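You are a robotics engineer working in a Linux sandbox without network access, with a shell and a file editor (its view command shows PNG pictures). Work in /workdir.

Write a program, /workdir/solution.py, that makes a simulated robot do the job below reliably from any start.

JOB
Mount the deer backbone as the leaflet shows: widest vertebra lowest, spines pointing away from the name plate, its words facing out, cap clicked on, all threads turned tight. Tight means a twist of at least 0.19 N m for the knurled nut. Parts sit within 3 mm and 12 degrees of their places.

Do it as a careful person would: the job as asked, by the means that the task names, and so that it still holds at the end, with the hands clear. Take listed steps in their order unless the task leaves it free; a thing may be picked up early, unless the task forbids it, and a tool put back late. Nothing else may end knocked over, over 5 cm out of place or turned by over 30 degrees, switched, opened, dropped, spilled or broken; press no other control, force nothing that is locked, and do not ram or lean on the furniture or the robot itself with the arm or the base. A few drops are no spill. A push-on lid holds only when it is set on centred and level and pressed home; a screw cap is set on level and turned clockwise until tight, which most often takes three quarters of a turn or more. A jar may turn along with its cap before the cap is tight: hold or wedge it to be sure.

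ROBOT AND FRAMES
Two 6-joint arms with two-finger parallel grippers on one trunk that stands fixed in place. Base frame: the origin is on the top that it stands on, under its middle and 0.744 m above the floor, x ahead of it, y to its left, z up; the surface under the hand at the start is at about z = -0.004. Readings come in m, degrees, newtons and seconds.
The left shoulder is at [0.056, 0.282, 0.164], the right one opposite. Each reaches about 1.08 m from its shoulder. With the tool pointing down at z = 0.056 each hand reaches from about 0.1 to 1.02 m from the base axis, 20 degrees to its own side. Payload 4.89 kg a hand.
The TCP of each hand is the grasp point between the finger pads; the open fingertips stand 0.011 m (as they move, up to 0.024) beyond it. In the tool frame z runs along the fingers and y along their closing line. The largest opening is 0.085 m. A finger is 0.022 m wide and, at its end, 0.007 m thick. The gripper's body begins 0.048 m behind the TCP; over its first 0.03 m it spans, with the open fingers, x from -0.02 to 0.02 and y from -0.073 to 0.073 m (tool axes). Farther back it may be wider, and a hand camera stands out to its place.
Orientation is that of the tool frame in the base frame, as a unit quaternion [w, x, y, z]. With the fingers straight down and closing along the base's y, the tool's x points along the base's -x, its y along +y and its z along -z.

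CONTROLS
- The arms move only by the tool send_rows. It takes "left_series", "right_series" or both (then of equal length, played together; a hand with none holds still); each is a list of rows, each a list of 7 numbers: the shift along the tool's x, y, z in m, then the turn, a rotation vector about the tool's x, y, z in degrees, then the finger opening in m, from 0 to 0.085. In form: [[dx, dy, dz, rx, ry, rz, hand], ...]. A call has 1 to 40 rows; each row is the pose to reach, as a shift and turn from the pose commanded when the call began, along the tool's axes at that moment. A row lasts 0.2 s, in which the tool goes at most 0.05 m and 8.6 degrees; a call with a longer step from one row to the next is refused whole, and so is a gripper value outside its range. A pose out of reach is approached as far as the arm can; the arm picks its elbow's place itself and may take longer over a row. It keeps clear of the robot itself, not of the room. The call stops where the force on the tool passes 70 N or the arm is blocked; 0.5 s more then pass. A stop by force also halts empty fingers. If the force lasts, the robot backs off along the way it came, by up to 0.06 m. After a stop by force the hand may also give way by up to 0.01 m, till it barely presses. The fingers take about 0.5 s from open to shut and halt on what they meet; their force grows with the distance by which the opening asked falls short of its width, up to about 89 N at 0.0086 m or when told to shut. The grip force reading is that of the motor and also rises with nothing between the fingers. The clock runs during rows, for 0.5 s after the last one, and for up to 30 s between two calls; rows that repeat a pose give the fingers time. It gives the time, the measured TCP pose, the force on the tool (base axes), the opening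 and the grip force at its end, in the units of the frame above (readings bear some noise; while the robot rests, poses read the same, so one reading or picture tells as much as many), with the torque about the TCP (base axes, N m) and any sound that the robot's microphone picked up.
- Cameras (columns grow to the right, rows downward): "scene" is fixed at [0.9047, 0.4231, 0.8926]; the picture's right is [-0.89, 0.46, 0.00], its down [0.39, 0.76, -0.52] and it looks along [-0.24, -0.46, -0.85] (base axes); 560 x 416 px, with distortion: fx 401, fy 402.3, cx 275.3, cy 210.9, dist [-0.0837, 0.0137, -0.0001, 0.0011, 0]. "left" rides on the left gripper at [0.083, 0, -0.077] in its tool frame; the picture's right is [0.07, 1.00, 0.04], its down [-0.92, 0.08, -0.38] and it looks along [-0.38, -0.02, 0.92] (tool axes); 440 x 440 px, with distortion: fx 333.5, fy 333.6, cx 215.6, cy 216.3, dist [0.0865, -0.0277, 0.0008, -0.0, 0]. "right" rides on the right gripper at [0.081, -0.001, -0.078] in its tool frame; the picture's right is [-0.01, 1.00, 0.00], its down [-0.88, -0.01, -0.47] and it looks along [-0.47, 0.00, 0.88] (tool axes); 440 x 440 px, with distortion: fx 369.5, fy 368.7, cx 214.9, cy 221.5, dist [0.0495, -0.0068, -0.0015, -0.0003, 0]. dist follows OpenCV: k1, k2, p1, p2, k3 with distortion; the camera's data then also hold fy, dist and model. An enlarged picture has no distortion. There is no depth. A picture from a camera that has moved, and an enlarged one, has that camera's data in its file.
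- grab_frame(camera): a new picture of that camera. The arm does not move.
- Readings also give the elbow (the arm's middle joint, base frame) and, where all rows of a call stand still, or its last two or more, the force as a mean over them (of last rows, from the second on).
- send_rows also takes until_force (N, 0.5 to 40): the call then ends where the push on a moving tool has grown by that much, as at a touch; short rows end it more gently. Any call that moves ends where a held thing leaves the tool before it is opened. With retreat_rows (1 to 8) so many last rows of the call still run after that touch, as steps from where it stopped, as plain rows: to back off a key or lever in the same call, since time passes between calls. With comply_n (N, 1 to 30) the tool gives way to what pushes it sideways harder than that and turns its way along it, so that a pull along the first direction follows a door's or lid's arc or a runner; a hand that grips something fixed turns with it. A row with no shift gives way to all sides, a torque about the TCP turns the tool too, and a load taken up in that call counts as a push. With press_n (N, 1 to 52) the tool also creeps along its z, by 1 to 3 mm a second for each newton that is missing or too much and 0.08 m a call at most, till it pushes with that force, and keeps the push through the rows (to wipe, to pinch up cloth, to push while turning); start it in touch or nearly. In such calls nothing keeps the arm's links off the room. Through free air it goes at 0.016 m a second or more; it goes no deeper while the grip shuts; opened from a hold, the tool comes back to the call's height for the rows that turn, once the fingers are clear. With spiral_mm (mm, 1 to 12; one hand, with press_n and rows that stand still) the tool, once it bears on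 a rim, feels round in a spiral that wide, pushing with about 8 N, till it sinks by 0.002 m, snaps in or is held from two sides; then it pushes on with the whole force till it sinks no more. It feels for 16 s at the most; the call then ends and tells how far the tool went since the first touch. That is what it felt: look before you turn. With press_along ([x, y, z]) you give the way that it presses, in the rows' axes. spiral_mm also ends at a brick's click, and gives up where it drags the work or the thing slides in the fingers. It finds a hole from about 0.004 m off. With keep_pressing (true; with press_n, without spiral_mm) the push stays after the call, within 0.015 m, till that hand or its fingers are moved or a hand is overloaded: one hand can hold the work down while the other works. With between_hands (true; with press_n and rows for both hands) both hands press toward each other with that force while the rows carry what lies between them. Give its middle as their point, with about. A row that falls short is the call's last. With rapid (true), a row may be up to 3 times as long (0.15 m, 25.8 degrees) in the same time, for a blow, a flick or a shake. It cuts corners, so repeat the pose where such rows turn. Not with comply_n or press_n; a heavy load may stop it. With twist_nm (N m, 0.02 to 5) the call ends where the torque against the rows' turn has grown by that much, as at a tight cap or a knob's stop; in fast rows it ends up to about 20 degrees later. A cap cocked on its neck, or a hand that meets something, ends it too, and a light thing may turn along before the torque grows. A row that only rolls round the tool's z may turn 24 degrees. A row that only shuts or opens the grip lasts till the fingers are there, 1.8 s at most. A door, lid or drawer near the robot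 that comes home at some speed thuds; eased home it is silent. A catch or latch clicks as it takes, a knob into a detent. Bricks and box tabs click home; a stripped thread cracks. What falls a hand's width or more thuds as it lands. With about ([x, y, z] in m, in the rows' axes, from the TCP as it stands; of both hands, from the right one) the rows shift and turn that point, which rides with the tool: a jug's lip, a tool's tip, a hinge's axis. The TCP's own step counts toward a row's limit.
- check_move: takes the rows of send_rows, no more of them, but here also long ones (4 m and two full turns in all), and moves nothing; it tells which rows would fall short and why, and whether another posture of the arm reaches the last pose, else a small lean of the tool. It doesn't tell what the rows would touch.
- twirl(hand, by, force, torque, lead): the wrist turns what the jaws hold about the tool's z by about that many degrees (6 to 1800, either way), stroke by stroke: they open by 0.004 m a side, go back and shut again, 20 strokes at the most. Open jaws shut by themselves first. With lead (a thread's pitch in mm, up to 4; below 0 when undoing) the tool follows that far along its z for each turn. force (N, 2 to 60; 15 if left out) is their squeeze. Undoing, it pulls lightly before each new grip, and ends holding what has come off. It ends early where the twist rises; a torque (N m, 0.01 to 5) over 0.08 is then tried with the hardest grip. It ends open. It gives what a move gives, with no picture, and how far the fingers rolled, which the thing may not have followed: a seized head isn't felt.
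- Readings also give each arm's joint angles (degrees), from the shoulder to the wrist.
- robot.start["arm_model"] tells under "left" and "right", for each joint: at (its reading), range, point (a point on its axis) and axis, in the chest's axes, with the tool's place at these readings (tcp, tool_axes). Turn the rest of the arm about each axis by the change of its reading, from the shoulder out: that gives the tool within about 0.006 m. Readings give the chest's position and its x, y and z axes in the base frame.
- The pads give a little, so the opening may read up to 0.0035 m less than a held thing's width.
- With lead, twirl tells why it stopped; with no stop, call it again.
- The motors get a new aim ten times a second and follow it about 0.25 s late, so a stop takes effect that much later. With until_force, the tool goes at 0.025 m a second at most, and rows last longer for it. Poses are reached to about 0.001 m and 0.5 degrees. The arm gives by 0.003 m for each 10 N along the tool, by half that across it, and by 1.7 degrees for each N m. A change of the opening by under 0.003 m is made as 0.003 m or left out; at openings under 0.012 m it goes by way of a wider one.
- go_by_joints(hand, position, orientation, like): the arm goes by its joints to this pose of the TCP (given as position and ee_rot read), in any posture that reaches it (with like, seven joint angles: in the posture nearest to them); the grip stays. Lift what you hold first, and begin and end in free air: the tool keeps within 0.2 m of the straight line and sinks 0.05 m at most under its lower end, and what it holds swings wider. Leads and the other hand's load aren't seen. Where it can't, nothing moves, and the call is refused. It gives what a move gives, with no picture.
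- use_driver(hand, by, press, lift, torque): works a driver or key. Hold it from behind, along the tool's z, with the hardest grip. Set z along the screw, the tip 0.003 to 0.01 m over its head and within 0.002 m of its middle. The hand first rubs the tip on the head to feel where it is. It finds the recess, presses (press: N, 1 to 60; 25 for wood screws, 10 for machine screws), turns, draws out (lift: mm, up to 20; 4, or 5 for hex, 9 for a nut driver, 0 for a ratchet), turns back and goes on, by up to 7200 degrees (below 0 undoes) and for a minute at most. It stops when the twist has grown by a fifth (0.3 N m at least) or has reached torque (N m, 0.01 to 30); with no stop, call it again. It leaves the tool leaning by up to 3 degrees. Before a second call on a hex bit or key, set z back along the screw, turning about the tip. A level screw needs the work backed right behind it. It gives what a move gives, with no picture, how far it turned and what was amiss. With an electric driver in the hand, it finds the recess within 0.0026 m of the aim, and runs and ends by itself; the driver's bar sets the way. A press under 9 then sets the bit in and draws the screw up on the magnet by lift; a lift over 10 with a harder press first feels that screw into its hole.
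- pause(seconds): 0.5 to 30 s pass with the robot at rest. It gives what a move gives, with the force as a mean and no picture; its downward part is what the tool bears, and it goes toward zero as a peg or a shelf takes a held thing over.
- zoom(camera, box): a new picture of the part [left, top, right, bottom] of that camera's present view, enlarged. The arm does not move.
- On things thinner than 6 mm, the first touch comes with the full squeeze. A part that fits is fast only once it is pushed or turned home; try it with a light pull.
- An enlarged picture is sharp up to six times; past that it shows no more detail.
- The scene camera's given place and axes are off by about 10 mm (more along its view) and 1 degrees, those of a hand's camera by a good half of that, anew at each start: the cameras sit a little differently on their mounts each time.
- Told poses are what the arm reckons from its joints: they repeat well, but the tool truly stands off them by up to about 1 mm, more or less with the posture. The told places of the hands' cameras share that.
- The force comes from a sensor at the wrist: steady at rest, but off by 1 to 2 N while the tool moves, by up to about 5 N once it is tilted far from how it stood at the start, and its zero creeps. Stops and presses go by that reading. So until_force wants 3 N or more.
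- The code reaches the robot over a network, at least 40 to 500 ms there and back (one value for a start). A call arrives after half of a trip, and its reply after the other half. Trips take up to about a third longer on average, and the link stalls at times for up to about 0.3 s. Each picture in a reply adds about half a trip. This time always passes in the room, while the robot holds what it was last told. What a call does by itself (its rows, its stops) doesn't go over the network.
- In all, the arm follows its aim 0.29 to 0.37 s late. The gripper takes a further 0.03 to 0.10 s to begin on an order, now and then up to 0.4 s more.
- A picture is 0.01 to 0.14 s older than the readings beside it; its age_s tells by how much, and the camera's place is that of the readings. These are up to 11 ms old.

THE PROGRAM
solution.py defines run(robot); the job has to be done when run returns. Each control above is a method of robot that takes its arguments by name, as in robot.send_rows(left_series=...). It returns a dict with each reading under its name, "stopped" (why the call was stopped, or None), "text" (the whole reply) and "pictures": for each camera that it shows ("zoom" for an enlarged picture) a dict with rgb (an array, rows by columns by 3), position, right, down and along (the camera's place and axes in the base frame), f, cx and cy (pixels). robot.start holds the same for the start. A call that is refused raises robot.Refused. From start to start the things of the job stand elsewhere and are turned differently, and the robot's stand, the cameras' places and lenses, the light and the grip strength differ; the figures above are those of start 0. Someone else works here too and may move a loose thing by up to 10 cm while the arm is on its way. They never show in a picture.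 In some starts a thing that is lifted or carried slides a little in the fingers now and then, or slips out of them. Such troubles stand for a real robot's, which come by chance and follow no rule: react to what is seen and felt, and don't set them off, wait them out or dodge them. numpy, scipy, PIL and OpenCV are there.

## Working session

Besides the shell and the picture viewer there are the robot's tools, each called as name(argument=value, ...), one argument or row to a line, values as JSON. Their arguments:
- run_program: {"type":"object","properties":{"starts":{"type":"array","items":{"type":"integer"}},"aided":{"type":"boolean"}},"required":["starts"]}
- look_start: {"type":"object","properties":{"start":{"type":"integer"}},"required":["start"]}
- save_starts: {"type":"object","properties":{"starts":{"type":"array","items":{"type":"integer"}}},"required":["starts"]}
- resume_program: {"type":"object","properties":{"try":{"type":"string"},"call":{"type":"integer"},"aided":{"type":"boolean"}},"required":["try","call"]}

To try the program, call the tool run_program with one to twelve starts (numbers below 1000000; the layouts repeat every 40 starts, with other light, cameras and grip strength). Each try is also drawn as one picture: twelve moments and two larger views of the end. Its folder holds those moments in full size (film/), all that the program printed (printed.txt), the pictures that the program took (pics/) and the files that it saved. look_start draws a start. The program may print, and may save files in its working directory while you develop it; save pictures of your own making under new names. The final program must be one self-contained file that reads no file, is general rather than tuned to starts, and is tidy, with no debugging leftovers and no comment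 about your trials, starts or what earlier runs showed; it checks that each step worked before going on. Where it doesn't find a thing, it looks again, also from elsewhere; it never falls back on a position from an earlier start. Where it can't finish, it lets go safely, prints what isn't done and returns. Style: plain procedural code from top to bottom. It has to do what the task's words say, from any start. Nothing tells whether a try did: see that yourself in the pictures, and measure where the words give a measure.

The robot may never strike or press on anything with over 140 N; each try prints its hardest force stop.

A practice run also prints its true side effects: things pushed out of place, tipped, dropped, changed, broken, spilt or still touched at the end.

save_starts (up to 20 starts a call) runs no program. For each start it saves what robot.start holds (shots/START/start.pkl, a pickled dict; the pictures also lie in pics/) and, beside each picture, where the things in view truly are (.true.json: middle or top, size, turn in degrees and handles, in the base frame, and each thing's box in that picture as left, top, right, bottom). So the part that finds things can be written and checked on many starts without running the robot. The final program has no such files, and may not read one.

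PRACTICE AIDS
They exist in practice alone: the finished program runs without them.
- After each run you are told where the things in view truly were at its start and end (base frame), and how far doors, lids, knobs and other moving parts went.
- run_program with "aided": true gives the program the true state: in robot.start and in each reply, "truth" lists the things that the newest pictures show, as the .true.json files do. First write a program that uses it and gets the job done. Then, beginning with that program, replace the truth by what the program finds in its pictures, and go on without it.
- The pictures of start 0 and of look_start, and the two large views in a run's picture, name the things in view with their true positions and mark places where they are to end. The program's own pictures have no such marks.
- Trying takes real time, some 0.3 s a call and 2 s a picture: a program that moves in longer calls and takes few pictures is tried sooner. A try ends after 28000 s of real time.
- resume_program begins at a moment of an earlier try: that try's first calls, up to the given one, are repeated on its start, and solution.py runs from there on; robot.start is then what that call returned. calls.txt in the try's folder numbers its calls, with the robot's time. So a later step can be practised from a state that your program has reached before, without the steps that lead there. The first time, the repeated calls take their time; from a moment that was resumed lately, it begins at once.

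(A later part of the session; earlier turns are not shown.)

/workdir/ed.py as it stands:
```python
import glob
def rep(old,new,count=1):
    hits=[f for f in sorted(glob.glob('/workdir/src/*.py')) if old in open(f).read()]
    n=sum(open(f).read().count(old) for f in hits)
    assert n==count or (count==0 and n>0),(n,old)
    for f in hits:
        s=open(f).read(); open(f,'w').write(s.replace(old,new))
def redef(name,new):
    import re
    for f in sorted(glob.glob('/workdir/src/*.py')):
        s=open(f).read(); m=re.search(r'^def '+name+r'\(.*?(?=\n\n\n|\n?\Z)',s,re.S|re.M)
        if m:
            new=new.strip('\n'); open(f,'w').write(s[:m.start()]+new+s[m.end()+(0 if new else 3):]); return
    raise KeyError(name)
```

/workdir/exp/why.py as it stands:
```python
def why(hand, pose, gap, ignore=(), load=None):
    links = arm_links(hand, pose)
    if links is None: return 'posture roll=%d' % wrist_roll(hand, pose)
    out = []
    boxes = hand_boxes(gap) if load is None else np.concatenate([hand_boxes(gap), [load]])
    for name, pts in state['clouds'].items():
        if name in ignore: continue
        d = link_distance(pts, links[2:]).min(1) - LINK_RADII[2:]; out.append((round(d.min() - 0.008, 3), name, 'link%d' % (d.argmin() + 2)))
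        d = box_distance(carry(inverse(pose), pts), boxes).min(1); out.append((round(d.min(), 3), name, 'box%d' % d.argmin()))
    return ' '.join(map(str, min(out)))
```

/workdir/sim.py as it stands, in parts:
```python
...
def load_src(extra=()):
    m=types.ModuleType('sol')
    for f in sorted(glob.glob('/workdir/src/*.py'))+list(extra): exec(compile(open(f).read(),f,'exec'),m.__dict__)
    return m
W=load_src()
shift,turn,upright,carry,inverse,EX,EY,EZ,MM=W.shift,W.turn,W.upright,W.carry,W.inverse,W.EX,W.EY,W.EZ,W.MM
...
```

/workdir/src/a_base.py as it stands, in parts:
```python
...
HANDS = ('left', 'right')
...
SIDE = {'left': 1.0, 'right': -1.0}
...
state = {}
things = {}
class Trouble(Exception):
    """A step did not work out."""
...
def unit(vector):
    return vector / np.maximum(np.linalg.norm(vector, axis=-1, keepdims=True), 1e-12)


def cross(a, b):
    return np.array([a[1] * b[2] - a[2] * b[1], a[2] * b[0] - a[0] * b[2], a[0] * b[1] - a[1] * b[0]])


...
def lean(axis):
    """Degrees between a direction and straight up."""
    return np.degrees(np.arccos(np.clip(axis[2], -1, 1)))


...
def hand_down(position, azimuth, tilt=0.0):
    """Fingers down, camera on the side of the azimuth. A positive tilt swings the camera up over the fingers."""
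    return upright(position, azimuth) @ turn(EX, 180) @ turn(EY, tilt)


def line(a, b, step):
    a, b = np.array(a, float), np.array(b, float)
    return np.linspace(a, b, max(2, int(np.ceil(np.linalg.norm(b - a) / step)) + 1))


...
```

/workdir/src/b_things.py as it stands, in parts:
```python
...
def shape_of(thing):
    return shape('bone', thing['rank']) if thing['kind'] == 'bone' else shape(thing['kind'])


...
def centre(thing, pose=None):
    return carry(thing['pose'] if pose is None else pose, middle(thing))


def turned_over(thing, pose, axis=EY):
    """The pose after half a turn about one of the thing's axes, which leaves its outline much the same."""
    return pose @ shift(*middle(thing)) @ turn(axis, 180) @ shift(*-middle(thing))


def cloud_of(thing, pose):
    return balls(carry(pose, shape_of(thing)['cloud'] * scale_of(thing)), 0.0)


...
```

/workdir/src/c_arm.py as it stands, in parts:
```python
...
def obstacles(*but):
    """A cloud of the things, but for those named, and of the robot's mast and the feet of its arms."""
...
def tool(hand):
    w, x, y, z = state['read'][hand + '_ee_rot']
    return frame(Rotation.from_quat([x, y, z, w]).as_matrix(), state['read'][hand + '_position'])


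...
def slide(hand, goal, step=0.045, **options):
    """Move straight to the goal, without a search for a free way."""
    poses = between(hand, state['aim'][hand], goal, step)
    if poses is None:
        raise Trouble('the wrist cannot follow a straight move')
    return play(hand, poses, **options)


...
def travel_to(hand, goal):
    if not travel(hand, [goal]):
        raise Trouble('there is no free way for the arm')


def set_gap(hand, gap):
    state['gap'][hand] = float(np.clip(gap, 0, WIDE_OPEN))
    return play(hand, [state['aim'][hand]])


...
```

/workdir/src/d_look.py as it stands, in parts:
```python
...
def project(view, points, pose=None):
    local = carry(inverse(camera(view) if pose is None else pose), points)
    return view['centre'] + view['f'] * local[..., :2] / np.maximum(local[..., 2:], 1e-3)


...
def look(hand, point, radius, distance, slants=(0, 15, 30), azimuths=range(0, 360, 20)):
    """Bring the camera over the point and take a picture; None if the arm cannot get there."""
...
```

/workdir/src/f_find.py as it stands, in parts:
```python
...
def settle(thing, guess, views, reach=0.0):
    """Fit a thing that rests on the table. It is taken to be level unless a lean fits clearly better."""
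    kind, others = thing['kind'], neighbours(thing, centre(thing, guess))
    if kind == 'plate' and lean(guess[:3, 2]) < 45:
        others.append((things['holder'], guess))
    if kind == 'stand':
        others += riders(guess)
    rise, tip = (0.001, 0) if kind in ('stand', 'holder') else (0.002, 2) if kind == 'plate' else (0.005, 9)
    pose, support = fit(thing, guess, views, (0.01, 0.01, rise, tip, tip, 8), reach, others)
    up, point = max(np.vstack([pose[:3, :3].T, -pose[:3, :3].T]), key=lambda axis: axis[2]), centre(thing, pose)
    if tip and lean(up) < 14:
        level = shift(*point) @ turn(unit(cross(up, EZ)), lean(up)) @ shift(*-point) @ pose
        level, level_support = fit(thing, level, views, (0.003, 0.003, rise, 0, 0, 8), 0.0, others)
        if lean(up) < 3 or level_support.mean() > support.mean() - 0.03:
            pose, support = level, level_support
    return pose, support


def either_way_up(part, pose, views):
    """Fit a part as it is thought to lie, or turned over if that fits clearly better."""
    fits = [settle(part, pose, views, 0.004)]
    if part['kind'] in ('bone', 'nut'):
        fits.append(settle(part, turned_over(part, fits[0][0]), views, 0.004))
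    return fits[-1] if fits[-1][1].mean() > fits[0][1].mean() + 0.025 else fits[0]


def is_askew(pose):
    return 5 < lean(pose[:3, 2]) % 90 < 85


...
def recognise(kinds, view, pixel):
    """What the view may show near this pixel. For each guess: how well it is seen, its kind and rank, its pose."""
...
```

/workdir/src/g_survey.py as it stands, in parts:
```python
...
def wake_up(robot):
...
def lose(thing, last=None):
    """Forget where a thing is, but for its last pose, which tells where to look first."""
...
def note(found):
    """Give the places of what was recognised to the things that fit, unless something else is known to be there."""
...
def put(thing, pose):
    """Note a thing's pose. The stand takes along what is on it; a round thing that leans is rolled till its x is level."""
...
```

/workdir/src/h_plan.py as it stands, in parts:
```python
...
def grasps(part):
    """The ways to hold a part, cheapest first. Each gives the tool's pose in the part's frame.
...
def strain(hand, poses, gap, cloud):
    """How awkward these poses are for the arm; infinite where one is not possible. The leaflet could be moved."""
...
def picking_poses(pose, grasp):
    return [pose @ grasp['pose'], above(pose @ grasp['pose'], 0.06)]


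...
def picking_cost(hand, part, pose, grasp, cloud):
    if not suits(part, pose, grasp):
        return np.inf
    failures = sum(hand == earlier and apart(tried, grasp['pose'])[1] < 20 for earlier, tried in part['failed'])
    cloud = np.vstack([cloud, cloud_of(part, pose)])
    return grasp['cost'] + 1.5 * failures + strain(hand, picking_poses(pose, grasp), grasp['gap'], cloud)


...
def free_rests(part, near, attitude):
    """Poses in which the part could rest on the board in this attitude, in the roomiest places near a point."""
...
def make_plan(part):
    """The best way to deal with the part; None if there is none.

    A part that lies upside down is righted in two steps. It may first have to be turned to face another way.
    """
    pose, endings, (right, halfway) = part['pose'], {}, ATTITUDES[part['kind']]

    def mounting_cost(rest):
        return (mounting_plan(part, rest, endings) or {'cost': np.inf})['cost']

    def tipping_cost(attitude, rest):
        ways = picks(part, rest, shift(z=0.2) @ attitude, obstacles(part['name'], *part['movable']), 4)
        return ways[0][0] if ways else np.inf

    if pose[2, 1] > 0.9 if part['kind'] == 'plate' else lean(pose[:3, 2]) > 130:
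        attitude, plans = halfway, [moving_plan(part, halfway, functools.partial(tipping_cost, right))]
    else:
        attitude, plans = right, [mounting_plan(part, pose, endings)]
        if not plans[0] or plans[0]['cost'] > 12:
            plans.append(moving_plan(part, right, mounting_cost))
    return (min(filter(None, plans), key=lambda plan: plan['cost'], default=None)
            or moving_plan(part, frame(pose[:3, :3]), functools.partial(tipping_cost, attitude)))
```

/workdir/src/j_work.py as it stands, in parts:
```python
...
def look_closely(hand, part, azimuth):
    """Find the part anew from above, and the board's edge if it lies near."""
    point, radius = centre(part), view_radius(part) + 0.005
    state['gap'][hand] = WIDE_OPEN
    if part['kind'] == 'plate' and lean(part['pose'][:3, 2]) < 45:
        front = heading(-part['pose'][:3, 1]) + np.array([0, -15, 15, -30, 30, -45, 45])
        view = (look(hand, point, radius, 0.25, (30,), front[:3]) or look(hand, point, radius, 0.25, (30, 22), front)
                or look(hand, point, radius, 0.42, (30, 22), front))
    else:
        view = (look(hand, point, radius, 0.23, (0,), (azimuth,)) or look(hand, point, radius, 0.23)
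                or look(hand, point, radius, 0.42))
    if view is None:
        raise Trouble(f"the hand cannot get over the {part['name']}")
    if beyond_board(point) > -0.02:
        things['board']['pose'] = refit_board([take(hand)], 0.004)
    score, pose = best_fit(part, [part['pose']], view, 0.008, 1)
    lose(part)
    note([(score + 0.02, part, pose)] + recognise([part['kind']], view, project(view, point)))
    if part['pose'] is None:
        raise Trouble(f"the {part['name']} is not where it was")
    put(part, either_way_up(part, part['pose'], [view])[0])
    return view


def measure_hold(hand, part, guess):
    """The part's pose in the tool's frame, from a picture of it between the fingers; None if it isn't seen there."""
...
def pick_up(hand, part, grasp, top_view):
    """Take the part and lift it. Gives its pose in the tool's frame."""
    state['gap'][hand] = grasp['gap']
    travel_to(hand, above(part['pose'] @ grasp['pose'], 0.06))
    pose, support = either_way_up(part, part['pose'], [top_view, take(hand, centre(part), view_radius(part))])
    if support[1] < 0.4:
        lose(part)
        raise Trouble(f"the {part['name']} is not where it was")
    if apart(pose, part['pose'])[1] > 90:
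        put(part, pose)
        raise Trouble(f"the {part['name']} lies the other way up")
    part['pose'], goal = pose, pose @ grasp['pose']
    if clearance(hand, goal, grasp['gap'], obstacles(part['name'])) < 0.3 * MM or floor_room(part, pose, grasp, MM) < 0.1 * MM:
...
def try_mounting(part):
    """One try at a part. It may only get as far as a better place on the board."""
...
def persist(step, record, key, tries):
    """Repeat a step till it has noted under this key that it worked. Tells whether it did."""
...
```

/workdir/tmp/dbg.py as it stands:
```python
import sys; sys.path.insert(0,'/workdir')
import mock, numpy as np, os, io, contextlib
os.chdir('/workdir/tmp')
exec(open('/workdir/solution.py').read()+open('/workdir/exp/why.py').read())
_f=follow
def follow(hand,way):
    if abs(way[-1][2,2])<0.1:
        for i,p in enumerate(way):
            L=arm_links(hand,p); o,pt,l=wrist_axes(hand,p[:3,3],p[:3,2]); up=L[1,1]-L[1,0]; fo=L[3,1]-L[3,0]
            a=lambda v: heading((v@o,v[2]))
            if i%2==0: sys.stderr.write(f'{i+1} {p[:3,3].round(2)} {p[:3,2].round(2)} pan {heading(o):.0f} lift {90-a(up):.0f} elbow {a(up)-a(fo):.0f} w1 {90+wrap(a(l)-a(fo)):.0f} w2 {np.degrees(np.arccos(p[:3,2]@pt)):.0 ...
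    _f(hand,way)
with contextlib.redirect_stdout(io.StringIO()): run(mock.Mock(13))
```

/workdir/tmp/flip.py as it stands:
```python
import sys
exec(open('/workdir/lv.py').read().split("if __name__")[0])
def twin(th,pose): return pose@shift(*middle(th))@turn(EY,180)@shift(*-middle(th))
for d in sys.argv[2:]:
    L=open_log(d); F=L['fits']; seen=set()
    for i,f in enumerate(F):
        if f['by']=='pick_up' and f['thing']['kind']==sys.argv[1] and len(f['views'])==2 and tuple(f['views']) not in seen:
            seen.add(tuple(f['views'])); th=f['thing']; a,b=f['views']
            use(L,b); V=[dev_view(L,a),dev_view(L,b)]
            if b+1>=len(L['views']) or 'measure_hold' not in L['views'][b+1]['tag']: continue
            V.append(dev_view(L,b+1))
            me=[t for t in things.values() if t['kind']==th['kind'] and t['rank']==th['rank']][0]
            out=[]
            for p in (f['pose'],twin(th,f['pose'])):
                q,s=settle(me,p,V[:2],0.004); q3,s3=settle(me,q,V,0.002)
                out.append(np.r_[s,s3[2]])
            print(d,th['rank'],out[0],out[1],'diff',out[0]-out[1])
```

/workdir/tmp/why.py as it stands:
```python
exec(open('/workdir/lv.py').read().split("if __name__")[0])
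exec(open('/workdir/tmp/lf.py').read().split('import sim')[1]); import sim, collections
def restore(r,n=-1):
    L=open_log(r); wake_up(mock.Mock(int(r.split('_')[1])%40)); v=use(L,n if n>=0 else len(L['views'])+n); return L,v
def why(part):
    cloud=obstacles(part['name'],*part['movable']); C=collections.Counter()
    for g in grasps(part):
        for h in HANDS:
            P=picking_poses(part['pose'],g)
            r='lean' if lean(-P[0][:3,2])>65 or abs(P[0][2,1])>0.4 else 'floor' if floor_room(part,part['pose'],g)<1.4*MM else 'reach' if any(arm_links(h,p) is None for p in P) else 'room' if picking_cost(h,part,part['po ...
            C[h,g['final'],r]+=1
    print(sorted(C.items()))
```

```bash
cd /workdir && sed -n 60,200p sim.py | cut -c1-260; cat exp/e19.py
```

```text
        self.log.append((h,[T0@shift(*r[:3])@turn(r[3:6],1) for r in rows],g,self.held[h] and self.held[h][0]))
        if self.held[h] is None and g<g0-0.002:
            for t in self.w:
                if t['kind'] in ('stand','board','holder','pedestal'): continue
                p=carry(inverse(T)@t['pose'],np.vstack([W.shape_of(t)['cloud'],*W.shape_of(t)['solids']])*W.scale_of(t)); m=(abs(p[:,0])<(0.02 if t['kind']=='leaflet' else 0.011))&(p[:,2]<W.fingertip(g))&(p[:,2]>-0.015)&(abs(p[:,1])<g0/2)
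                if m.any() and np.ptp(p[m,1])+0.001>g:
                    t['pose']=T@shift(y=-(p[m,1].max()+p[m,1].min())/2)@inverse(T)@t['pose'] if not t.get('on') else t['pose']
                    self.held[h]=(t,inverse(T)@t['pose'],np.ptp(p[m,1])); break
        self.F[h]=0; self.Q[h]=0
        if self.held[h]:
            t,rel,wd=self.held[h]
            if t.get('on') and t['kind']=='nut':
                if g<wd:
                    d=rows[-1][5]; room=2900-self.turned
                    if 'twist_nm' in kw and d>room+12: self.T[h]=T0@turn(EZ,room+12); d=room+12; stopped='twist'
                    self.turned+=d; self.Q[h]=0.008*max(0,self.turned-2900); t['pose']=stand@shift(z=self.stack+0.006*max(0,1-self.turned/2900))
                    self.F[h]=max(0,(t['pose'][2,3]-(T@rel)[2,3])*8000) if self.turned>=2900 else 0
            elif not t.get('on'): t['pose']=T@rel
            if g<wd+0.001:
                self.gap[h]=max(g,wd-0.002)
                if not t.get('on') and t['kind']!='leaflet':
                    low=W.cloud_of(t,t['pose'])[:,2].min()-W.state['board_z']; loc=inverse(stand)@t['pose']
                    if t['kind']=='plate' and np.hypot(loc[0,3],loc[1,3]-W.SLOT_Y*k)<0.002: low=loc[2,3]-W.SLOT_FLOOR*k
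                    if t['kind']=='cap' and np.hypot(*loc[:2,3])<0.002: low=loc[2,3]-(W.ROD_TOP-0.007)*k
                    if 'until_force' in kw and low<0: self.T[h]=shift(z=-low)@T; t['pose']=self.T[h]@rel; stopped='touch'
                    for e in list(self.events):
                        if e[0]=='slip' and e[1]==t['kind'] and t['pose'][2,3]>0.1:
                            self.events.remove(e); self.release(t); self.held[h]=None; self.gap[h]=g; stopped='the thing left the tool'
            else: self.held[h]=None; self.release(t)
        else:
            cap=self.by['cap']
            if cap['on'] and np.linalg.norm(T[:2,3]-cap['pose'][:2,3])<0.01:
                pen=cap['pose'][2,3]+W.size(cap)[2]-(T[2,3]-(W.fingertip(0) if g<0.003 else -0.048))
                if 'until_force' in kw and pen>0.001: self.T[h]=shift(z=pen-0.001)@T; pen=0.001; stopped='touch'
                self.F[h]=max(0,pen*5000)
                if self.F[h]>30 and not self.clicked: self.clicked=True; self.heard='snap'
            for e in list(self.events):
                t=self.by[e[1]]
                if e[0]=='move' and np.linalg.norm(T[:3,3]-t['pose'][:3,3])<0.1:
                    self.events.remove(e); t['pose']=shift(*e[2])@t['pose']
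        return self.reply(stopped)
    def release(self,t):
        if t.get('on'): return
        stand=self.by['stand']['pose']; loc=inverse(stand)@t['pose']; k=W.state['scale']
        if t['kind']=='leaflet': t['pose']=upright([*t['pose'][:2,3],self.home[2,3]],W.heading(t['pose'][:3,0])); print('  SIM leaflet at',np.round(W.apart(t['pose'],self.home),3))
        elif t['kind']=='plate' and np.hypot(loc[0,3],loc[1,3]-W.SLOT_Y*k)<0.004 or np.hypot(*loc[:2,3])<0.004:
            os.environ.get('OR') or print('  SIM mounted',t['kind'],t['rank'] if t['kind']=='bone' else '',(loc[:3,3]*1000).round(1),W.turn_vector(loc).round(1),'t',round(self.t)); t['on']=True
            if t['kind'] in ('bone','disc'): t['pose']=stand@shift(z=self.stack); self.stack+=W.size(t)[2]
            if t['kind']=='nut': t['pose']=stand@shift(z=self.stack+0.006)
        else:
            low=W.cloud_of(t,t['pose'])[:,2].min()-W.state['board_z']; t['pose']=shift(z=-low)@t['pose']; print('  SIM released',t['kind'],'from',round(low,4))
    def zoom(self,camera,box=None):
        self.pics+=1; self.t+=0.4; p=dict(self.start['pictures'][camera]); n=p['rgb'].shape[0]
        if box is None: box=[0,0,n,n]; key=camera
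        else: key='zoom'
        if min(box)<0 or max(box)>n: raise self.Refused(f'box {box}')
        m=n/(box[2]-box[0]); C=self.T[camera]@self.mount[camera]
        p.update(right=C[:3,0],down=C[:3,1],along=C[:3,2],position=C[:3,3],f=p['f']*m,cx=(p['cx']+.5-box[0])*m-.5,cy=(p['cy']+.5-box[1])*m-.5)
        im=self.render(C@self.err[camera],2*p['f'],2*p['cx']+.5,2*p['cy']+.5,2*n)
        im=cv2.GaussianBlur(cv2.resize(im,(n,n),interpolation=cv2.INTER_AREA),(0,0),0.8)
        p['rgb']=np.clip(im+self.rng.normal(0,2,im.shape),0,255).astype(np.uint8)
        return dict(pictures={key:p},stopped=None)
    def render(self,C,f,cx,cy,n):
        im=np.empty((n,n,3),np.float32); im[:]=(150,110,50); Z=np.full((n,n),9,np.float32); B=inverse(C); light=B[:3,:3]@W.unit(np.array([0.4,0.3,1]))
        u=((np.arange(n)-cx)/f).astype(np.float32); v=((np.arange(n)-cy)/f).astype(np.float32)
        def paint(polys,planes,cols):
            clipped=[]
            for P in polys:
                if P[:,2].min()<0.02:
                    Q=[]
                    for a,b in zip(P,np.roll(P,-1,0)):
                        if a[2]>=0.02: Q.append(a)
                        if (a[2]>=0.02)!=(b[2]>=0.02): Q.append(a+(b-a)*(0.02-a[2])/(b[2]-a[2]))
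                    P=np.array(Q).reshape(-1,3)
                clipped.append(P[:,:2]/P[:,2:]*f+[cx,cy])
            if not clipped: return
            A=np.vstack(clipped)
            if not len(A): return
            x0,y0=np.clip(A.min(0),0,n).astype(int); x1,y1=np.clip(A.max(0)+2,0,n).astype(int)
            if x1<=x0 or y1<=y0: return
            I=np.zeros((y1-y0,x1-x0),np.int32)
            for i,P in enumerate(clipped):
                if len(P): cv2.fillConvexPoly(I,np.round((P-[x0,y0])*16).astype(np.int32),i+1,cv2.LINE_8,4)
            r,c=np.nonzero(I); e=planes[I[r,c]-1]; i=I[r,c]-1; r+=y0; c+=x0
            z=-e[:,3]/np.minimum(e[:,0]*u[c]+e[:,1]*v[r]+e[:,2],-1e-6); ok=z<Z[r,c]
            Z[r[ok],c[ok]]=z[ok]; im[r[ok],c[ok]]=cols[i[ok]]
        for t in self.w:
            M=B@t['pose']; k=W.scale_of(t); H,marks=hulls(t); c=carry(M,W.middle(t)); R=np.linalg.norm(W.size(t))/2
            if c[2]>R and (np.abs(c[:2]/c[2]*f+[cx,cy]-n/2)>n/2+1.5*f*R/(c[2]-R)).any(): continue
            for j,h in enumerate(H):
                N=h.equations[:,:3]@M[:3,:3].T; d=h.equations[:,3]*k-N@M[:3,3]; fr=d>1e-5; P=carry(M,h.points*k)
                col=np.array((170,130,50) if t['kind']=='stand' and j else COL[t['kind']])
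                paint(P[h.simplices[fr]],np.c_[N,d][fr],col*(0.5+0.5*np.clip(N[fr]@light,0,1))[:,None])
            for j,(loop,nor,dep) in enumerate(marks+([(np.array([[-a,-1.5,z0],[a,-1.5,z0],[a,-1.5,z1],[-a,-1.5,z1]]),-EY,0.01) for a,z0,z1 in ((11.4,21,26),(18,12.2,16.6))] if t['kind']=='plate' else [])):
                N=M[:3,:3]@nor; P=carry(M,loop*MM*k); d=-N@(P[0]+N*(dep*k+0.1+0.1*(dep>0))*MM)
                col=np.array(COL[t['kind']])*(0.25 if dep else 1.4 if t['kind'] in ('plate','cap') else 0.65)
                if d>0: paint([P],np.array([[*N,d]]),col[None])
        return im
def mixed(n,events=()):
    rng=np.random.default_rng(n); K=list(range(17))+[18,19]; a,b,c=rng.choice(K,3)
    B,C=Sim(b),Sim(c); m=Sim(a,events=events); F=m.by['board']['pose']; z=W.state['board_z']
    w=[m.by['board'],m.by['leaflet']]; W.things['board']=w[0]
    def moved(src,kinds):
        out=[]
        for t in src.w:
            if t['kind'] in kinds: out.append(dict(t,pose=F@inverse(src.by['board']['pose'])@t['pose']))
        return out
    def cl(t): c=W.cloud_of(t,t['pose']); return c[c[:,2]<z+0.04]
    feet=np.vstack([W.balls(np.array([0.056,y,0])+W.rectangle(0.13,0.13,0),0.022) for y in(-.282,.282)])
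    def free(t,g): return W.cloud_distance(cl(t),np.vstack([cl(o) for o in w[1:]]+[feet]))>g
    w+=moved(B,('disc','pedestal','plate','holder'))
    st=m.by['stand']
    while True:
        st['pose']=F@upright([rng.uniform(-.03,.21),rng.uniform(-.04,.115),0],rng.uniform(0,360))
        if free(st,0.012): break
    w.append(st)
    for t in moved(B,('cap',))+moved(C,('nut','bone')):
        p0=t['pose'].copy(); c0=W.centre(t)
        for k in range(999):
            t['pose']=shift(*rng.normal(0,0.002*k,2))@shift(*c0)@turn(EZ,rng.uniform(0,360))@shift(*-c0)@p0
            P=W.cloud_of(t,t['pose'])[:,:3]; t['pose']=shift(z=W.ground(W.centre(t))-P[:,2].min())@t['pose']
            if free(t,0.015) and not 0<W.beyond_board(W.centre(t))<0.015 and W.beyond_board(W.centre(t))<(0.04 if t['kind']!='bone' else 0): break
        w.append(t)
    m.w=w; m.by={t['kind']:t for t in w}; print('  MIX',a,b,c,'stand',(st['pose'][:2,3]*1000).round(),round(W.heading((inverse(F)@st['pose'])[:3,0]))); return m
def oracle(S,m):
    m.render=lambda C,f,cx,cy,n: np.zeros((8,8,3),np.float32)
    S.develop=lambda v: dict(v,open=np.ones(v['rgb'].shape[:2],bool))
    parts=[t for t in m.w if t['kind'] not in ('board','leaflet','pedestal')]
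    def fit(thing,guess,views,doubt,reach=0,others=(),calibrate=(),scale_doubt=0):
        if calibrate: S.state['scale']=W.state['scale']
        F=views[0]['tool'] if S.DBG['stack'][-1]=='measure_hold' else np.eye(4)
        t=min((t for t in m.w if t['kind']==thing['kind']),key=lambda t:np.linalg.norm(t['pose'][:3,3]-(F@guess)[:3,3]))
        p=inverse(F)@t['pose']
        if thing['kind'] in S.ROUND: p=W.frame(guess[:3,:3],p[:3,3])
        return (p,np.full(len(views),0.8)) if W.apart(p,guess)[0]<0.02 else (guess,np.full(len(views),0.1))
    S.fit=fit; S.matches=lambda th,g,*a:[(0.5,g[0])]
    S.find_board=S.refit_board=lambda *a: m.by['board']['pose'].copy(); S.find_leaflet=lambda *a: m.by['leaflet']['pose'].copy()
    S.unexplained=lambda v,but:[t['pose'][:3,3] for t in S.placed(*but)]
    S.spots=lambda v,known:np.array([p for p in (S.project(v,W.centre(t)*[1,1,0]) for t in parts if all(np.linalg.norm(t['pose'][:3,3]-k)>0.001 for k in known)) if (p>20).all() and (p<420).all()]).reshape(-1,2)
    S.recognise=lambda kinds,v,px,reach=0.03:[(0.8,dict(kind=t['kind'],rank=t.get('rank',0)),t['pose'].copy()) for t in parts if t['kind'] in kinds and not t.get('on') and np.linalg.norm((S.on_level(v,px,S.state['board_z'])-W.centre(t))[:2])<reach+0.01]
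if __name__=='__main__':


def run(robot):
    global has_clicked
    wake_up(robot)
    nut, cap = things['nut'], things['cap']
    if persist(survey, state, 'surveyed', 1) and persist(functools.partial(try_mounting, nut), nut, 'mounted', 4):
        print('tight', [persist(functools.partial(tighten_nut, *way), nut, 'tight', 1) for way in TIGHTENINGS[:3] if not nut.get('tight')])
        if persist(functools.partial(try_mounting, cap), cap, 'mounted', 5):
            print('click', persist(click_cap, cap, 'clicked', 1))
            state['heard'] = ''
            print('again', persist(click_cap, cap, 'clicked', 1))
```

```bash
cd /workdir && cat > exp/e21.py <<'E'


class Done(Exception):
    pass


def spill_plan(part, tilt, lean_to, height):
    cloud = obstacles(part['name'])
    for grasp, hand in itertools.product(grasps(part), sorted(HANDS, key=lambda h: -SIDE[h] * centre(part)[1])):
        g = grasp['pose']
        if round(lean(-g[:3, 2]) * np.sign(g[2, 0])) != tilt or part['kind'] == 'plate' and g[1, 0] > 0:
            continue
        if picking_cost(hand, part, part['pose'], grasp, cloud) < 9:
            for rests, az in itertools.product(free_rests(part, centre(part), np.eye(4)), range(0, 360, 30)):
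                pose = hand_down(np.r_[centre(part, rests[0])[:2], state['board_z'] + height], az, lean_to) @ shift(z=-0.02)
                if strain(hand, [pose], grasp['gap'], cloud) < 2:
                    return {'cost': 0, 'hand': hand, 'grasp': grasp, 'rest': pose, 'poses': picking_poses(part['pose'], grasp) + [pose]}


def spill_down(hand, part, grasp, held, pose):
    travel_to(hand, pose)
    if pose[2, 3] > 0.13:
        state['gap'][hand] = grasp['gap']
        slide(hand, shift(*0.06 * unit((things['board']['pose'][:3, 3] - pose[:3, 3]) * [1, 1, 0]) + 0.09 * EZ) @ pose)
    set_gap(hand, grasp['gap'])
    state['load'][hand] = None
    lose(part, tool(hand) @ inverse(grasp['pose']))
    raise Done


def insert_stub(hand, part, grasp, held, spin):
    measure_hold(hand, part, held)
    rest = shift(z=-0.06) @ tool(hand) @ held
    set_down(hand, part, grasp, held, rest)
    raise Done


def attempts(part, count):
    for k in range(count):
        try:
            try_mounting(part)
        except Trouble as trouble:
            print('  Trouble:', str(trouble)[:60])
        except Done:
            return k + 1
        if part['mounted']:
            return k + 1


def run(robot):
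    global make_plan, set_down, insert
    wake_up(robot)
    real = make_plan, set_down, insert
    rng = np.random.default_rng(int(1e4 * tool('left')[0, 3]))
    if not persist(survey, state, 'surveyed', 1):
        return
    a, b, c = 1 + rng.permutation(6)[:3]
    for name, tilt, lean_to, height in (('nut', -36, 90, 0.085), (f'vertebra {a}', -45, 90, 0.09), ('name plate', 25, -35, 0.06), (f'vertebra {b}', 0, 0, 0.25),
                                        ('cork disc 4', 0, 0, 0.2), ('cap', -90, 0, 0.2), (f'vertebra {c}', 0, 0, 0.15)):
        part = things[name]
        make_plan, set_down = lambda part: spill_plan(part, tilt, lean_to, height), spill_down
        spilt = attempts(part, 3)
        make_plan, set_down, insert = real[0], real[1], real[2] if part['kind'] == 'plate' else insert_stub
        print(name, 'recovered in', attempts(part, 9) if spilt else 'NOT SPILT')
E
sed -n '/^if __name__/,$p' sim.py | cut -c1-250
```

```text
if __name__=='__main__':
    os.chdir('/workdir/tmp')
    ev=eval(os.environ.get('EV','()'))
    for s in map(int,sys.argv[1:]):
        S=load_src(['/workdir/exp/dbg.py']); m=(Sim if s<100 else mixed)(s,events=ev); t=time.time(); del m.start['truth']
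        if os.environ.get('OR'): oracle(S,m)
        os.makedirs(f'/workdir/tmp/s{s}',exist_ok=True); os.chdir(f'/workdir/tmp/s{s}'); os.system('rm -f noway*')
        try: S.run(m)
        finally: print('START',s,'sim time',round(m.t),'calls',m.n,'pics',m.pics,'cpu',round(time.time()-t,1),'on',sum(bool(t.get('on')) for t in m.w),'leaflet',np.round(W.apart(m.by['leaflet']['pose'],m.home),3))
```

```bash
cd /workdir && python - <<'E'
s=open('sim.py').read()
s=s.replace("""            low=W.cloud_of(t,t['pose'])[:,2].min()-W.state['board_z']; t['pose']=shift(z=-low)@t['pose']; print('  SIM released',t['kind'],'from',round(low,4))""",
"""            R=t['pose'][:3,:3]; c=W.centre(t); z=R[:,2]*np.sign(R[2,2]); side=W.unit(EZ-R[2,2]*R[:,2])
            up={'plate':z if z[2]>0.997 else R[:,1]*np.sign(R[2,1]),'cap':side}.get(t['kind'],side if z[2]<0.2 else z)
            t['pose']=shift(*c)@turn(W.unit(np.cross(up,EZ)),W.lean(up))@shift(*-c)@t['pose']
            low=W.cloud_of(t,t['pose'])[:,2].min()-W.state['board_z']; t['pose']=shift(z=-low)@t['pose']; print('  SIM released',t['kind'],'from',round(low,4),'up',t['pose'][2,:3].round(1))""")
s=s.replace("S=load_src(['/workdir/exp/dbg.py'])","S=load_src(os.environ.get('EXP','').split()+['/workdir/exp/dbg.py'])")
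open('sim.py','w').write(s)
E
export OMP_NUM_THREADS=1 EXP=/workdir/exp/e21.py; (timeout 560 python -u sim.py 4 > tmp/o1.txt 2>&1 & timeout 560 python -u sim.py 10 > tmp/o2.txt 2>&1; wait); cat tmp/o1.txt tmp/o2.txt | cut -c1-150
```

```text
  SIM released nut from 0.0866 up [-0. -0. -1.]
  Trouble: the nut lies the other way up
  Trouble: the nut lies the other way up
  Trouble: the nut lies the other way up
  Trouble: the nut lies the other way up
  Trouble: the nut lies the other way up
  Trouble: the nut lies the other way up
  Trouble: the nut lies the other way up
  Trouble: the nut lies the other way up
  Trouble: the nut lies the other way up
nut recovered in None
  Trouble: no hand can take the vertebra 1 where it lies
  Trouble: no hand can take the vertebra 1 where it lies
  Trouble: no hand can take the vertebra 1 where it lies
vertebra 1 recovered in NOT SPILT
  SIM released plate from 0.0608 up [0. 1. 0.]
  SIM released plate from 0.014 up [-0. -1. -0.]
  SIM leaflet at [0.13 2.14]
  SIM released plate from -0.0 up [-0. -1. -0.]
  Trouble: the fingers did not close on the name plate properly
  Trouble: the fingers did not close on the name plate properly
  SIM released plate from -0.0 up [-0. -1. -0.]
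  Trouble: the fingers did not close on the name plate properly
  Trouble: the fingers did not close on the name plate properly
  SIM released plate from -0.0 up [-0. -1. -0.]
  Trouble: the fingers did not close on the name plate properly
  SIM released plate from -0.0 up [-0. -1. -0.]
  Trouble: the fingers did not close on the name plate properly
name plate recovered in None
  SIM released bone from 0.3192 up [0. 0. 1.]
  SIM released bone from 0.0 up [0. 0. 1.]
vertebra 6 recovered in 1
  SIM released disc from 0.2891 up [ 0. -0.  1.]
  SIM released disc from 0.0 up [0. 0. 1.]
cork disc 4 recovered in 1
  Trouble: no hand can take the cap where it lies
  Trouble: no hand can take the cap where it lies
  Trouble: no hand can take the cap where it lies
cap recovered in NOT SPILT
  SIM released bone from 0.2376 up [0. 0. 1.]
  SIM released bone from 0.0 up [ 0. -0.  1.]
  SIM released bone from 0.0 up [ 0. -0.  1.]
vertebra 3 recovered in 2
t 628.5999999999989 calls 409 views 157 cpu 160
START 4 sim time 629 calls 252 pics 157 cpu 160.9 on 0 leaflet [0.13 2.14]
  SIM released nut from 0.0865 up [-0.  0. -1.]
  Trouble: the nut lies the other way up
  Trouble: the nut lies the other way up
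  Trouble: the nut lies the other way up
  Trouble: the nut lies the other way up
  Trouble: the nut lies the other way up
  Trouble: the nut lies the other way up
  Trouble: the nut lies the other way up
  Trouble: the nut lies the other way up
nut recovered in None
  Trouble: no hand can take the vertebra 2 where it lies
  Trouble: no hand can take the vertebra 2 where it lies
  Trouble: no hand can take the vertebra 2 where it lies
vertebra 2 recovered in NOT SPILT
  SIM released plate from 0.0609 up [-0.  1. -0.]
  SIM leaflet at [0.17 3.61]
  SIM released plate from 0.0141 up [ 0. -1.  0.]
  Trouble: the fingers did not close on the name plate properly
  Trouble: the fingers did not close on the name plate properly
  SIM mounted plate  [ -0.  -41.6  21.2] [0.2 0.  0. ] t 383
name plate recovered in 5
  SIM released bone from 0.3373 up [-0.  0.  1.]
  SIM released bone from 0.0 up [0. 0. 1.]
vertebra 1 recovered in 1
  SIM released disc from 0.2887 up [0. 0. 1.]
  SIM released disc from 0.0 up [-0. -0.  1.]
cork disc 4 recovered in 1
  SIM released cap from 0.2841 up [-0. -1.  0.]
  SIM released cap from -0.0 up [ 0. -1. -0.]
cap recovered in 1
  SIM released bone from 0.2377 up [ 0. -0.  1.]
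  SIM released bone from 0.0 up [-0. -0.  1.]
  SIM released bone from -0.0 up [0. 0. 1.]
vertebra 4 recovered in 2
t 688.1499999999983 calls 433 views 168 cpu 165
START 10 sim time 688 calls 265 pics 168 cpu 165.5 on 1 leaflet [0.17 3.61]
```

```bash
cd /workdir && sed -n '/^def viewpoint/,$p' src/d_look.py; OMP_NUM_THREADS=1 python tmp/flip.py nut 020_50 020_49; grep "fit nut" tmp/s4/log.txt | sed -n 12,30p | cut -c1-150
```

```text
def viewpoint(hand, point, distance, slant, azimuth, tilt):
    """The tool pose that puts the camera at this distance from the point, this many degrees off straight above it."""
    attitude = hand_down((0, 0, 0), azimuth, tilt)
    eye = point + carry(turn(EZ, azimuth) @ turn(EY, slant), distance * EZ)
    return shift(*(eye - (attitude @ state['mount'][hand] @ state['correction'][hand])[:3, 3])) @ attitude


def look(hand, point, radius, distance, slants=(0, 15, 30), azimuths=range(0, 360, 20)):
    """Bring the camera over the point and take a picture; None if the arm cannot get there."""
    for slant, tilt in itertools.product(slants, (22, 12)):
        poses = [viewpoint(hand, point, distance, slant, azimuth, tilt - slant) for azimuth in azimuths]
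        poses.sort(key=lambda pose: effort(hand, pose) + abs(wrist_roll(hand, pose)) / 90)
        if travel(hand, poses, 0.012):
            return take(hand, point if radius else None, radius)
    return None


020_50 5 [0.64 0.69 0.7 ] [0.44 0.31 0.23] diff [0.19 0.38 0.47]
020_50 5 [0.59 0.49 0.46] [0.51 0.58 0.59] diff [ 0.07 -0.08 -0.13]
020_49 5 [0.59 0.64 0.73] [0.33 0.22 0.24] diff [0.26 0.42 0.49]
   78.6 c65        fit nut [44] <12.0 -0.0 24.9 y0.2 l144.2> -> <12.0 -0.0 24.9 y0.4 l144.2> [0.57]
   78.6 c65        fit nut [44] <12.0 -0.0 24.9 y-0.1 l144.1> -> <12.1 -0.0 24.8 y-0.0 l144.1> [0.57]
   95.1 c74      fit nut [47] <390.5 139.6 2.5 y-52.9 l0.0> -> <390.4 139.5 -2.8 y-52.5 l1.6> [0.67]
   95.1 c74      fit nut [47] <390.5 139.6 -2.8 y-52.5 l0.0> -> <390.7 139.6 -3.0 y-52.4 l0.0> [0.69]
   95.1 c74      fit nut [47] <390.7 139.6 -3.0 y-52.4 l0.0> -> <390.5 139.6 -3.0 y-52.5 l0.6> [0.68]
   95.1 c74      fit nut [47] <390.6 139.6 -3.0 y-52.5 l0.0> -> <390.7 139.6 -3.0 y-52.3 l0.0> [0.69]
   95.1 c74      fit nut [47] <390.7 139.6 10.4 y127.7 l180.0> -> <390.7 139.6 13.9 y127.3 l179.9> [0.55]
   95.1 c74      fit nut [47] <390.7 139.6 13.9 y127.3 l180.0> -> <390.7 139.6 14.0 y127.2 l180.0> [0.56]
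   97.0 c76      fit nut [47, 48] <390.7 139.6 -3.0 y-52.3 l0.0> -> <390.6 139.7 -3.0 y-52.5 l0.3> [0.69 0.38]
   97.0 c76      fit nut [47, 48] <390.6 139.7 -3.0 y-52.5 l0.0> -> <390.6 139.7 -2.9 y-52.5 l0.0> [0.69 0.38]
   97.0 c76      fit nut [47, 48] <390.6 139.7 10.5 y127.5 l180.0> -> <390.6 139.7 14.0 y127.4 l179.8> [0.56 0.71]
   97.0 c76      fit nut [47, 48] <390.6 139.7 14.0 y127.4 l180.0> -> <390.6 139.7 14.1 y127.4 l180.0> [0.56 0.71]
  101.3 c80      fit nut [49] <390.6 139.7 14.1 y127.4 l180.0> -> <390.7 139.6 14.0 y127.1 l179.9> [0.54]
  101.3 c80      fit nut [49] <390.7 139.6 14.0 y127.1 l180.0> -> <390.7 139.6 14.0 y127.1 l180.0> [0.54]
  101.3 c80      fit nut [49] <390.7 139.6 -3.2 y2.9 l0.0> -> <390.5 139.5 -3.2 y3.6 l0.9> [0.67]
  101.3 c80      fit nut [49] <390.6 139.6 -3.2 y3.6 l0.0> -> <390.7 139.6 -3.2 y3.8 l0.0> [0.64]
  101.3 c80      fit nut [49] <390.7 139.6 10.2 y-176.2 l180.0> -> <390.7 139.6 13.8 y-176.5 l179.9> [0.56]
  101.3 c80      fit nut [49] <390.7 139.6 13.8 y-176.5 l180.0> -> <390.7 139.6 13.9 y-176.6 l180.0> [0.56]
  103.2 c82      fit nut [49, 50] <390.7 139.6 -3.2 y3.8 l0.0> -> <390.7 139.6 -3.1 y3.7 l0.3> [0.64 0.38]
```

```bash
cd /workdir && cat > tmp/p5.py <<'E'
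from ed import *
rep("""            pose, support = level, level_support
    return pose, support
""","""            pose, support = level, level_support
    faint_boss = kind == 'nut' and lean(pose[:3, 2]) > 160
    return pose, support + 0.1 * faint_boss
""")
redef('either_way_up','''def either_way_up(part, views):
    """Fit a part as it is thought to lie, or turned over if the last view, a slanting one, shows that clearly better."""
    fits = [settle(part, part['pose'], views, 0.004)]
    if part['kind'] in ('bone', 'nut'):
        fits.append(settle(part, turned_over(part, fits[0][0]), views, 0.004))
    return fits[-1] if fits[-1][1][-1] > fits[0][1][-1] + 0.02 else fits[0]
''')
rep("either_way_up(part, part['pose'], [top_view,","either_way_up(part, [top_view,")
rep("""    note([(score + 0.02, part, pose)] + recognise([part['kind']], view, project(view, point)))
    if part['pose'] is None:
        raise Trouble(f"the {part['name']} is not where it was")
    put(part, either_way_up(part, part['pose'], [view])[0])
""","""    note([(score + 0.08 * is_upside_down(part, pose), part, pose)] + recognise([part['kind']], view, project(view, point)))
    if part['pose'] is None:
        raise Trouble(f"the {part['name']} is not where it was")
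""")
rep("""    if pose[2, 1] > 0.9 if part['kind'] == 'plate' else lean(pose[:3, 2]) > 130:""","""    if is_upside_down(part, pose):""")
rep("""    faint_boss = kind == 'nut' and lean(pose[:3, 2]) > 160""","""    faint_boss = kind == 'nut' and is_upside_down(thing, pose)""")
rep('''def is_askew(pose):''','''def is_upside_down(thing, pose):
    return pose[2, 1] > 0.9 if thing['kind'] == 'plate' else lean(pose[:3, 2]) > 130


def is_askew(pose):''')
rep("""        view = (look(hand, point, radius, 0.23, (0,), (azimuth,)) or look(hand, point, radius, 0.23)
                or look(hand, point, radius, 0.42))""","""        slants = (30, 20) if part['kind'] == 'nut' and is_upside_down(part, part['pose']) else (0, 15, 30)
        view = (look(hand, point, radius, 0.23, slants[:1], (azimuth,)) or look(hand, point, radius, 0.23, slants)
                or look(hand, point, radius, 0.42))""")
s=open('exp/e21.py').read().replace("-45, 90, 0.09)","-25, 105, 0.125)"); open('exp/e21.py','w').write(s)
s=open('sim.py').read().replace("p=carry(inverse(T)@t['pose'],np.vstack([W.shape_of(t)['cloud'],","p=carry(inverse(T)@t['pose'],np.vstack([W.shape_of(t)['cloud'],*([W.line([x,y,0],[x,y,0.0314],0.0005) for x in (-.0292,.0292) for y in (-.0015,.0015)] if t['kind']=='plate' else []),"); open('sim.py','w').write(s)
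E
PYTHONPATH=. python tmp/p5.py
export OMP_NUM_THREADS=1 EXP=/workdir/exp/e21.py; (timeout 560 python -u sim.py 4 > tmp/o1.txt 2>&1 & timeout 560 python -u sim.py 10 > tmp/o2.txt 2>&1; wait); cat tmp/o1.txt tmp/o2.txt | cut -c1-150
```

```text
  SIM released nut from 0.0866 up [-0.  0. -1.]
  Trouble: the nut lies the other way up
  SIM released nut from -0.0 up [ 0.1 -1.  -0. ]
  SIM released nut from -0.0 up [ 0. -0.  1.]
  SIM released nut from 0.0 up [-0. -0.  1.]
nut recovered in 4
  Trouble: no hand can take the vertebra 1 where it lies
  Trouble: no hand can take the vertebra 1 where it lies
  Trouble: no hand can take the vertebra 1 where it lies
vertebra 1 recovered in NOT SPILT
  SIM released plate from 0.061 up [-0.  1. -0.]
  SIM released plate from 0.014 up [ 0. -1.  0.]
  SIM leaflet at [0.13 2.14]
  SIM mounted plate  [ -0.  -41.5  21.1] [ 0.3 -0.1  0. ] t 359
name plate recovered in 4
  SIM released bone from 0.3192 up [-0.  0.  1.]
  SIM released bone from -0.0 up [ 0. -0.  1.]
vertebra 6 recovered in 1
  SIM released disc from 0.2891 up [-0.  0.  1.]
  SIM released disc from 0.0 up [-0. -0.  1.]
cork disc 4 recovered in 1
  Trouble: no hand can take the cap where it lies
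  Trouble: no hand can take the cap where it lies
  Trouble: no hand can take the cap where it lies
cap recovered in NOT SPILT
  SIM released bone from 0.2377 up [0. 0. 1.]
  SIM released bone from 0.0 up [ 0. -0.  1.]
  SIM released bone from -0.0 up [0. 0. 1.]
vertebra 3 recovered in 2
t 600.5499999999988 calls 370 views 145 cpu 122
START 4 sim time 601 calls 225 pics 145 cpu 122.4 on 1 leaflet [0.13 2.14]
  SIM released nut from 0.0866 up [-0.  0. -1.]
  Trouble: the nut lies the other way up
  SIM released nut from 0.0 up [ 0.7  0.7 -0. ]
  SIM released nut from -0.0 up [ 0. -0.  1.]
  SIM released nut from -0.0 up [ 0. -0.  1.]
nut recovered in 4
  Trouble: no hand can take the vertebra 2 where it lies
  Trouble: no hand can take the vertebra 2 where it lies
  Trouble: no hand can take the vertebra 2 where it lies
vertebra 2 recovered in NOT SPILT
  SIM released plate from 0.061 up [ 0.  1. -0.]
  SIM leaflet at [0.17 3.61]
  SIM released plate from 0.0141 up [-0. -1.  0.]
  SIM mounted plate  [  0.  -41.8  21.2] [0.5 0.  0.2] t 383
name plate recovered in 3
  SIM released bone from 0.3373 up [-0. -0.  1.]
  SIM released bone from 0.0 up [-0. -0.  1.]
vertebra 1 recovered in 1
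  SIM released disc from 0.2891 up [0. 0. 1.]
  SIM released disc from 0.0 up [ 0. -0.  1.]
cork disc 4 recovered in 1
  SIM released cap from 0.2843 up [ 0. -1. -0.]
  SIM released cap from -0.0 up [-0. -1. -0.]
cap recovered in 1
  SIM released bone from 0.2377 up [ 0. -0.  1.]
  SIM released bone from 0.0 up [-0.  0.  1.]
  SIM released bone from -0.0 up [0. 0. 1.]
vertebra 4 recovered in 2
t 681.6499999999983 calls 410 views 159 cpu 153
START 10 sim time 682 calls 251 pics 159 cpu 153.5 on 1 leaflet [0.17 3.61]
```

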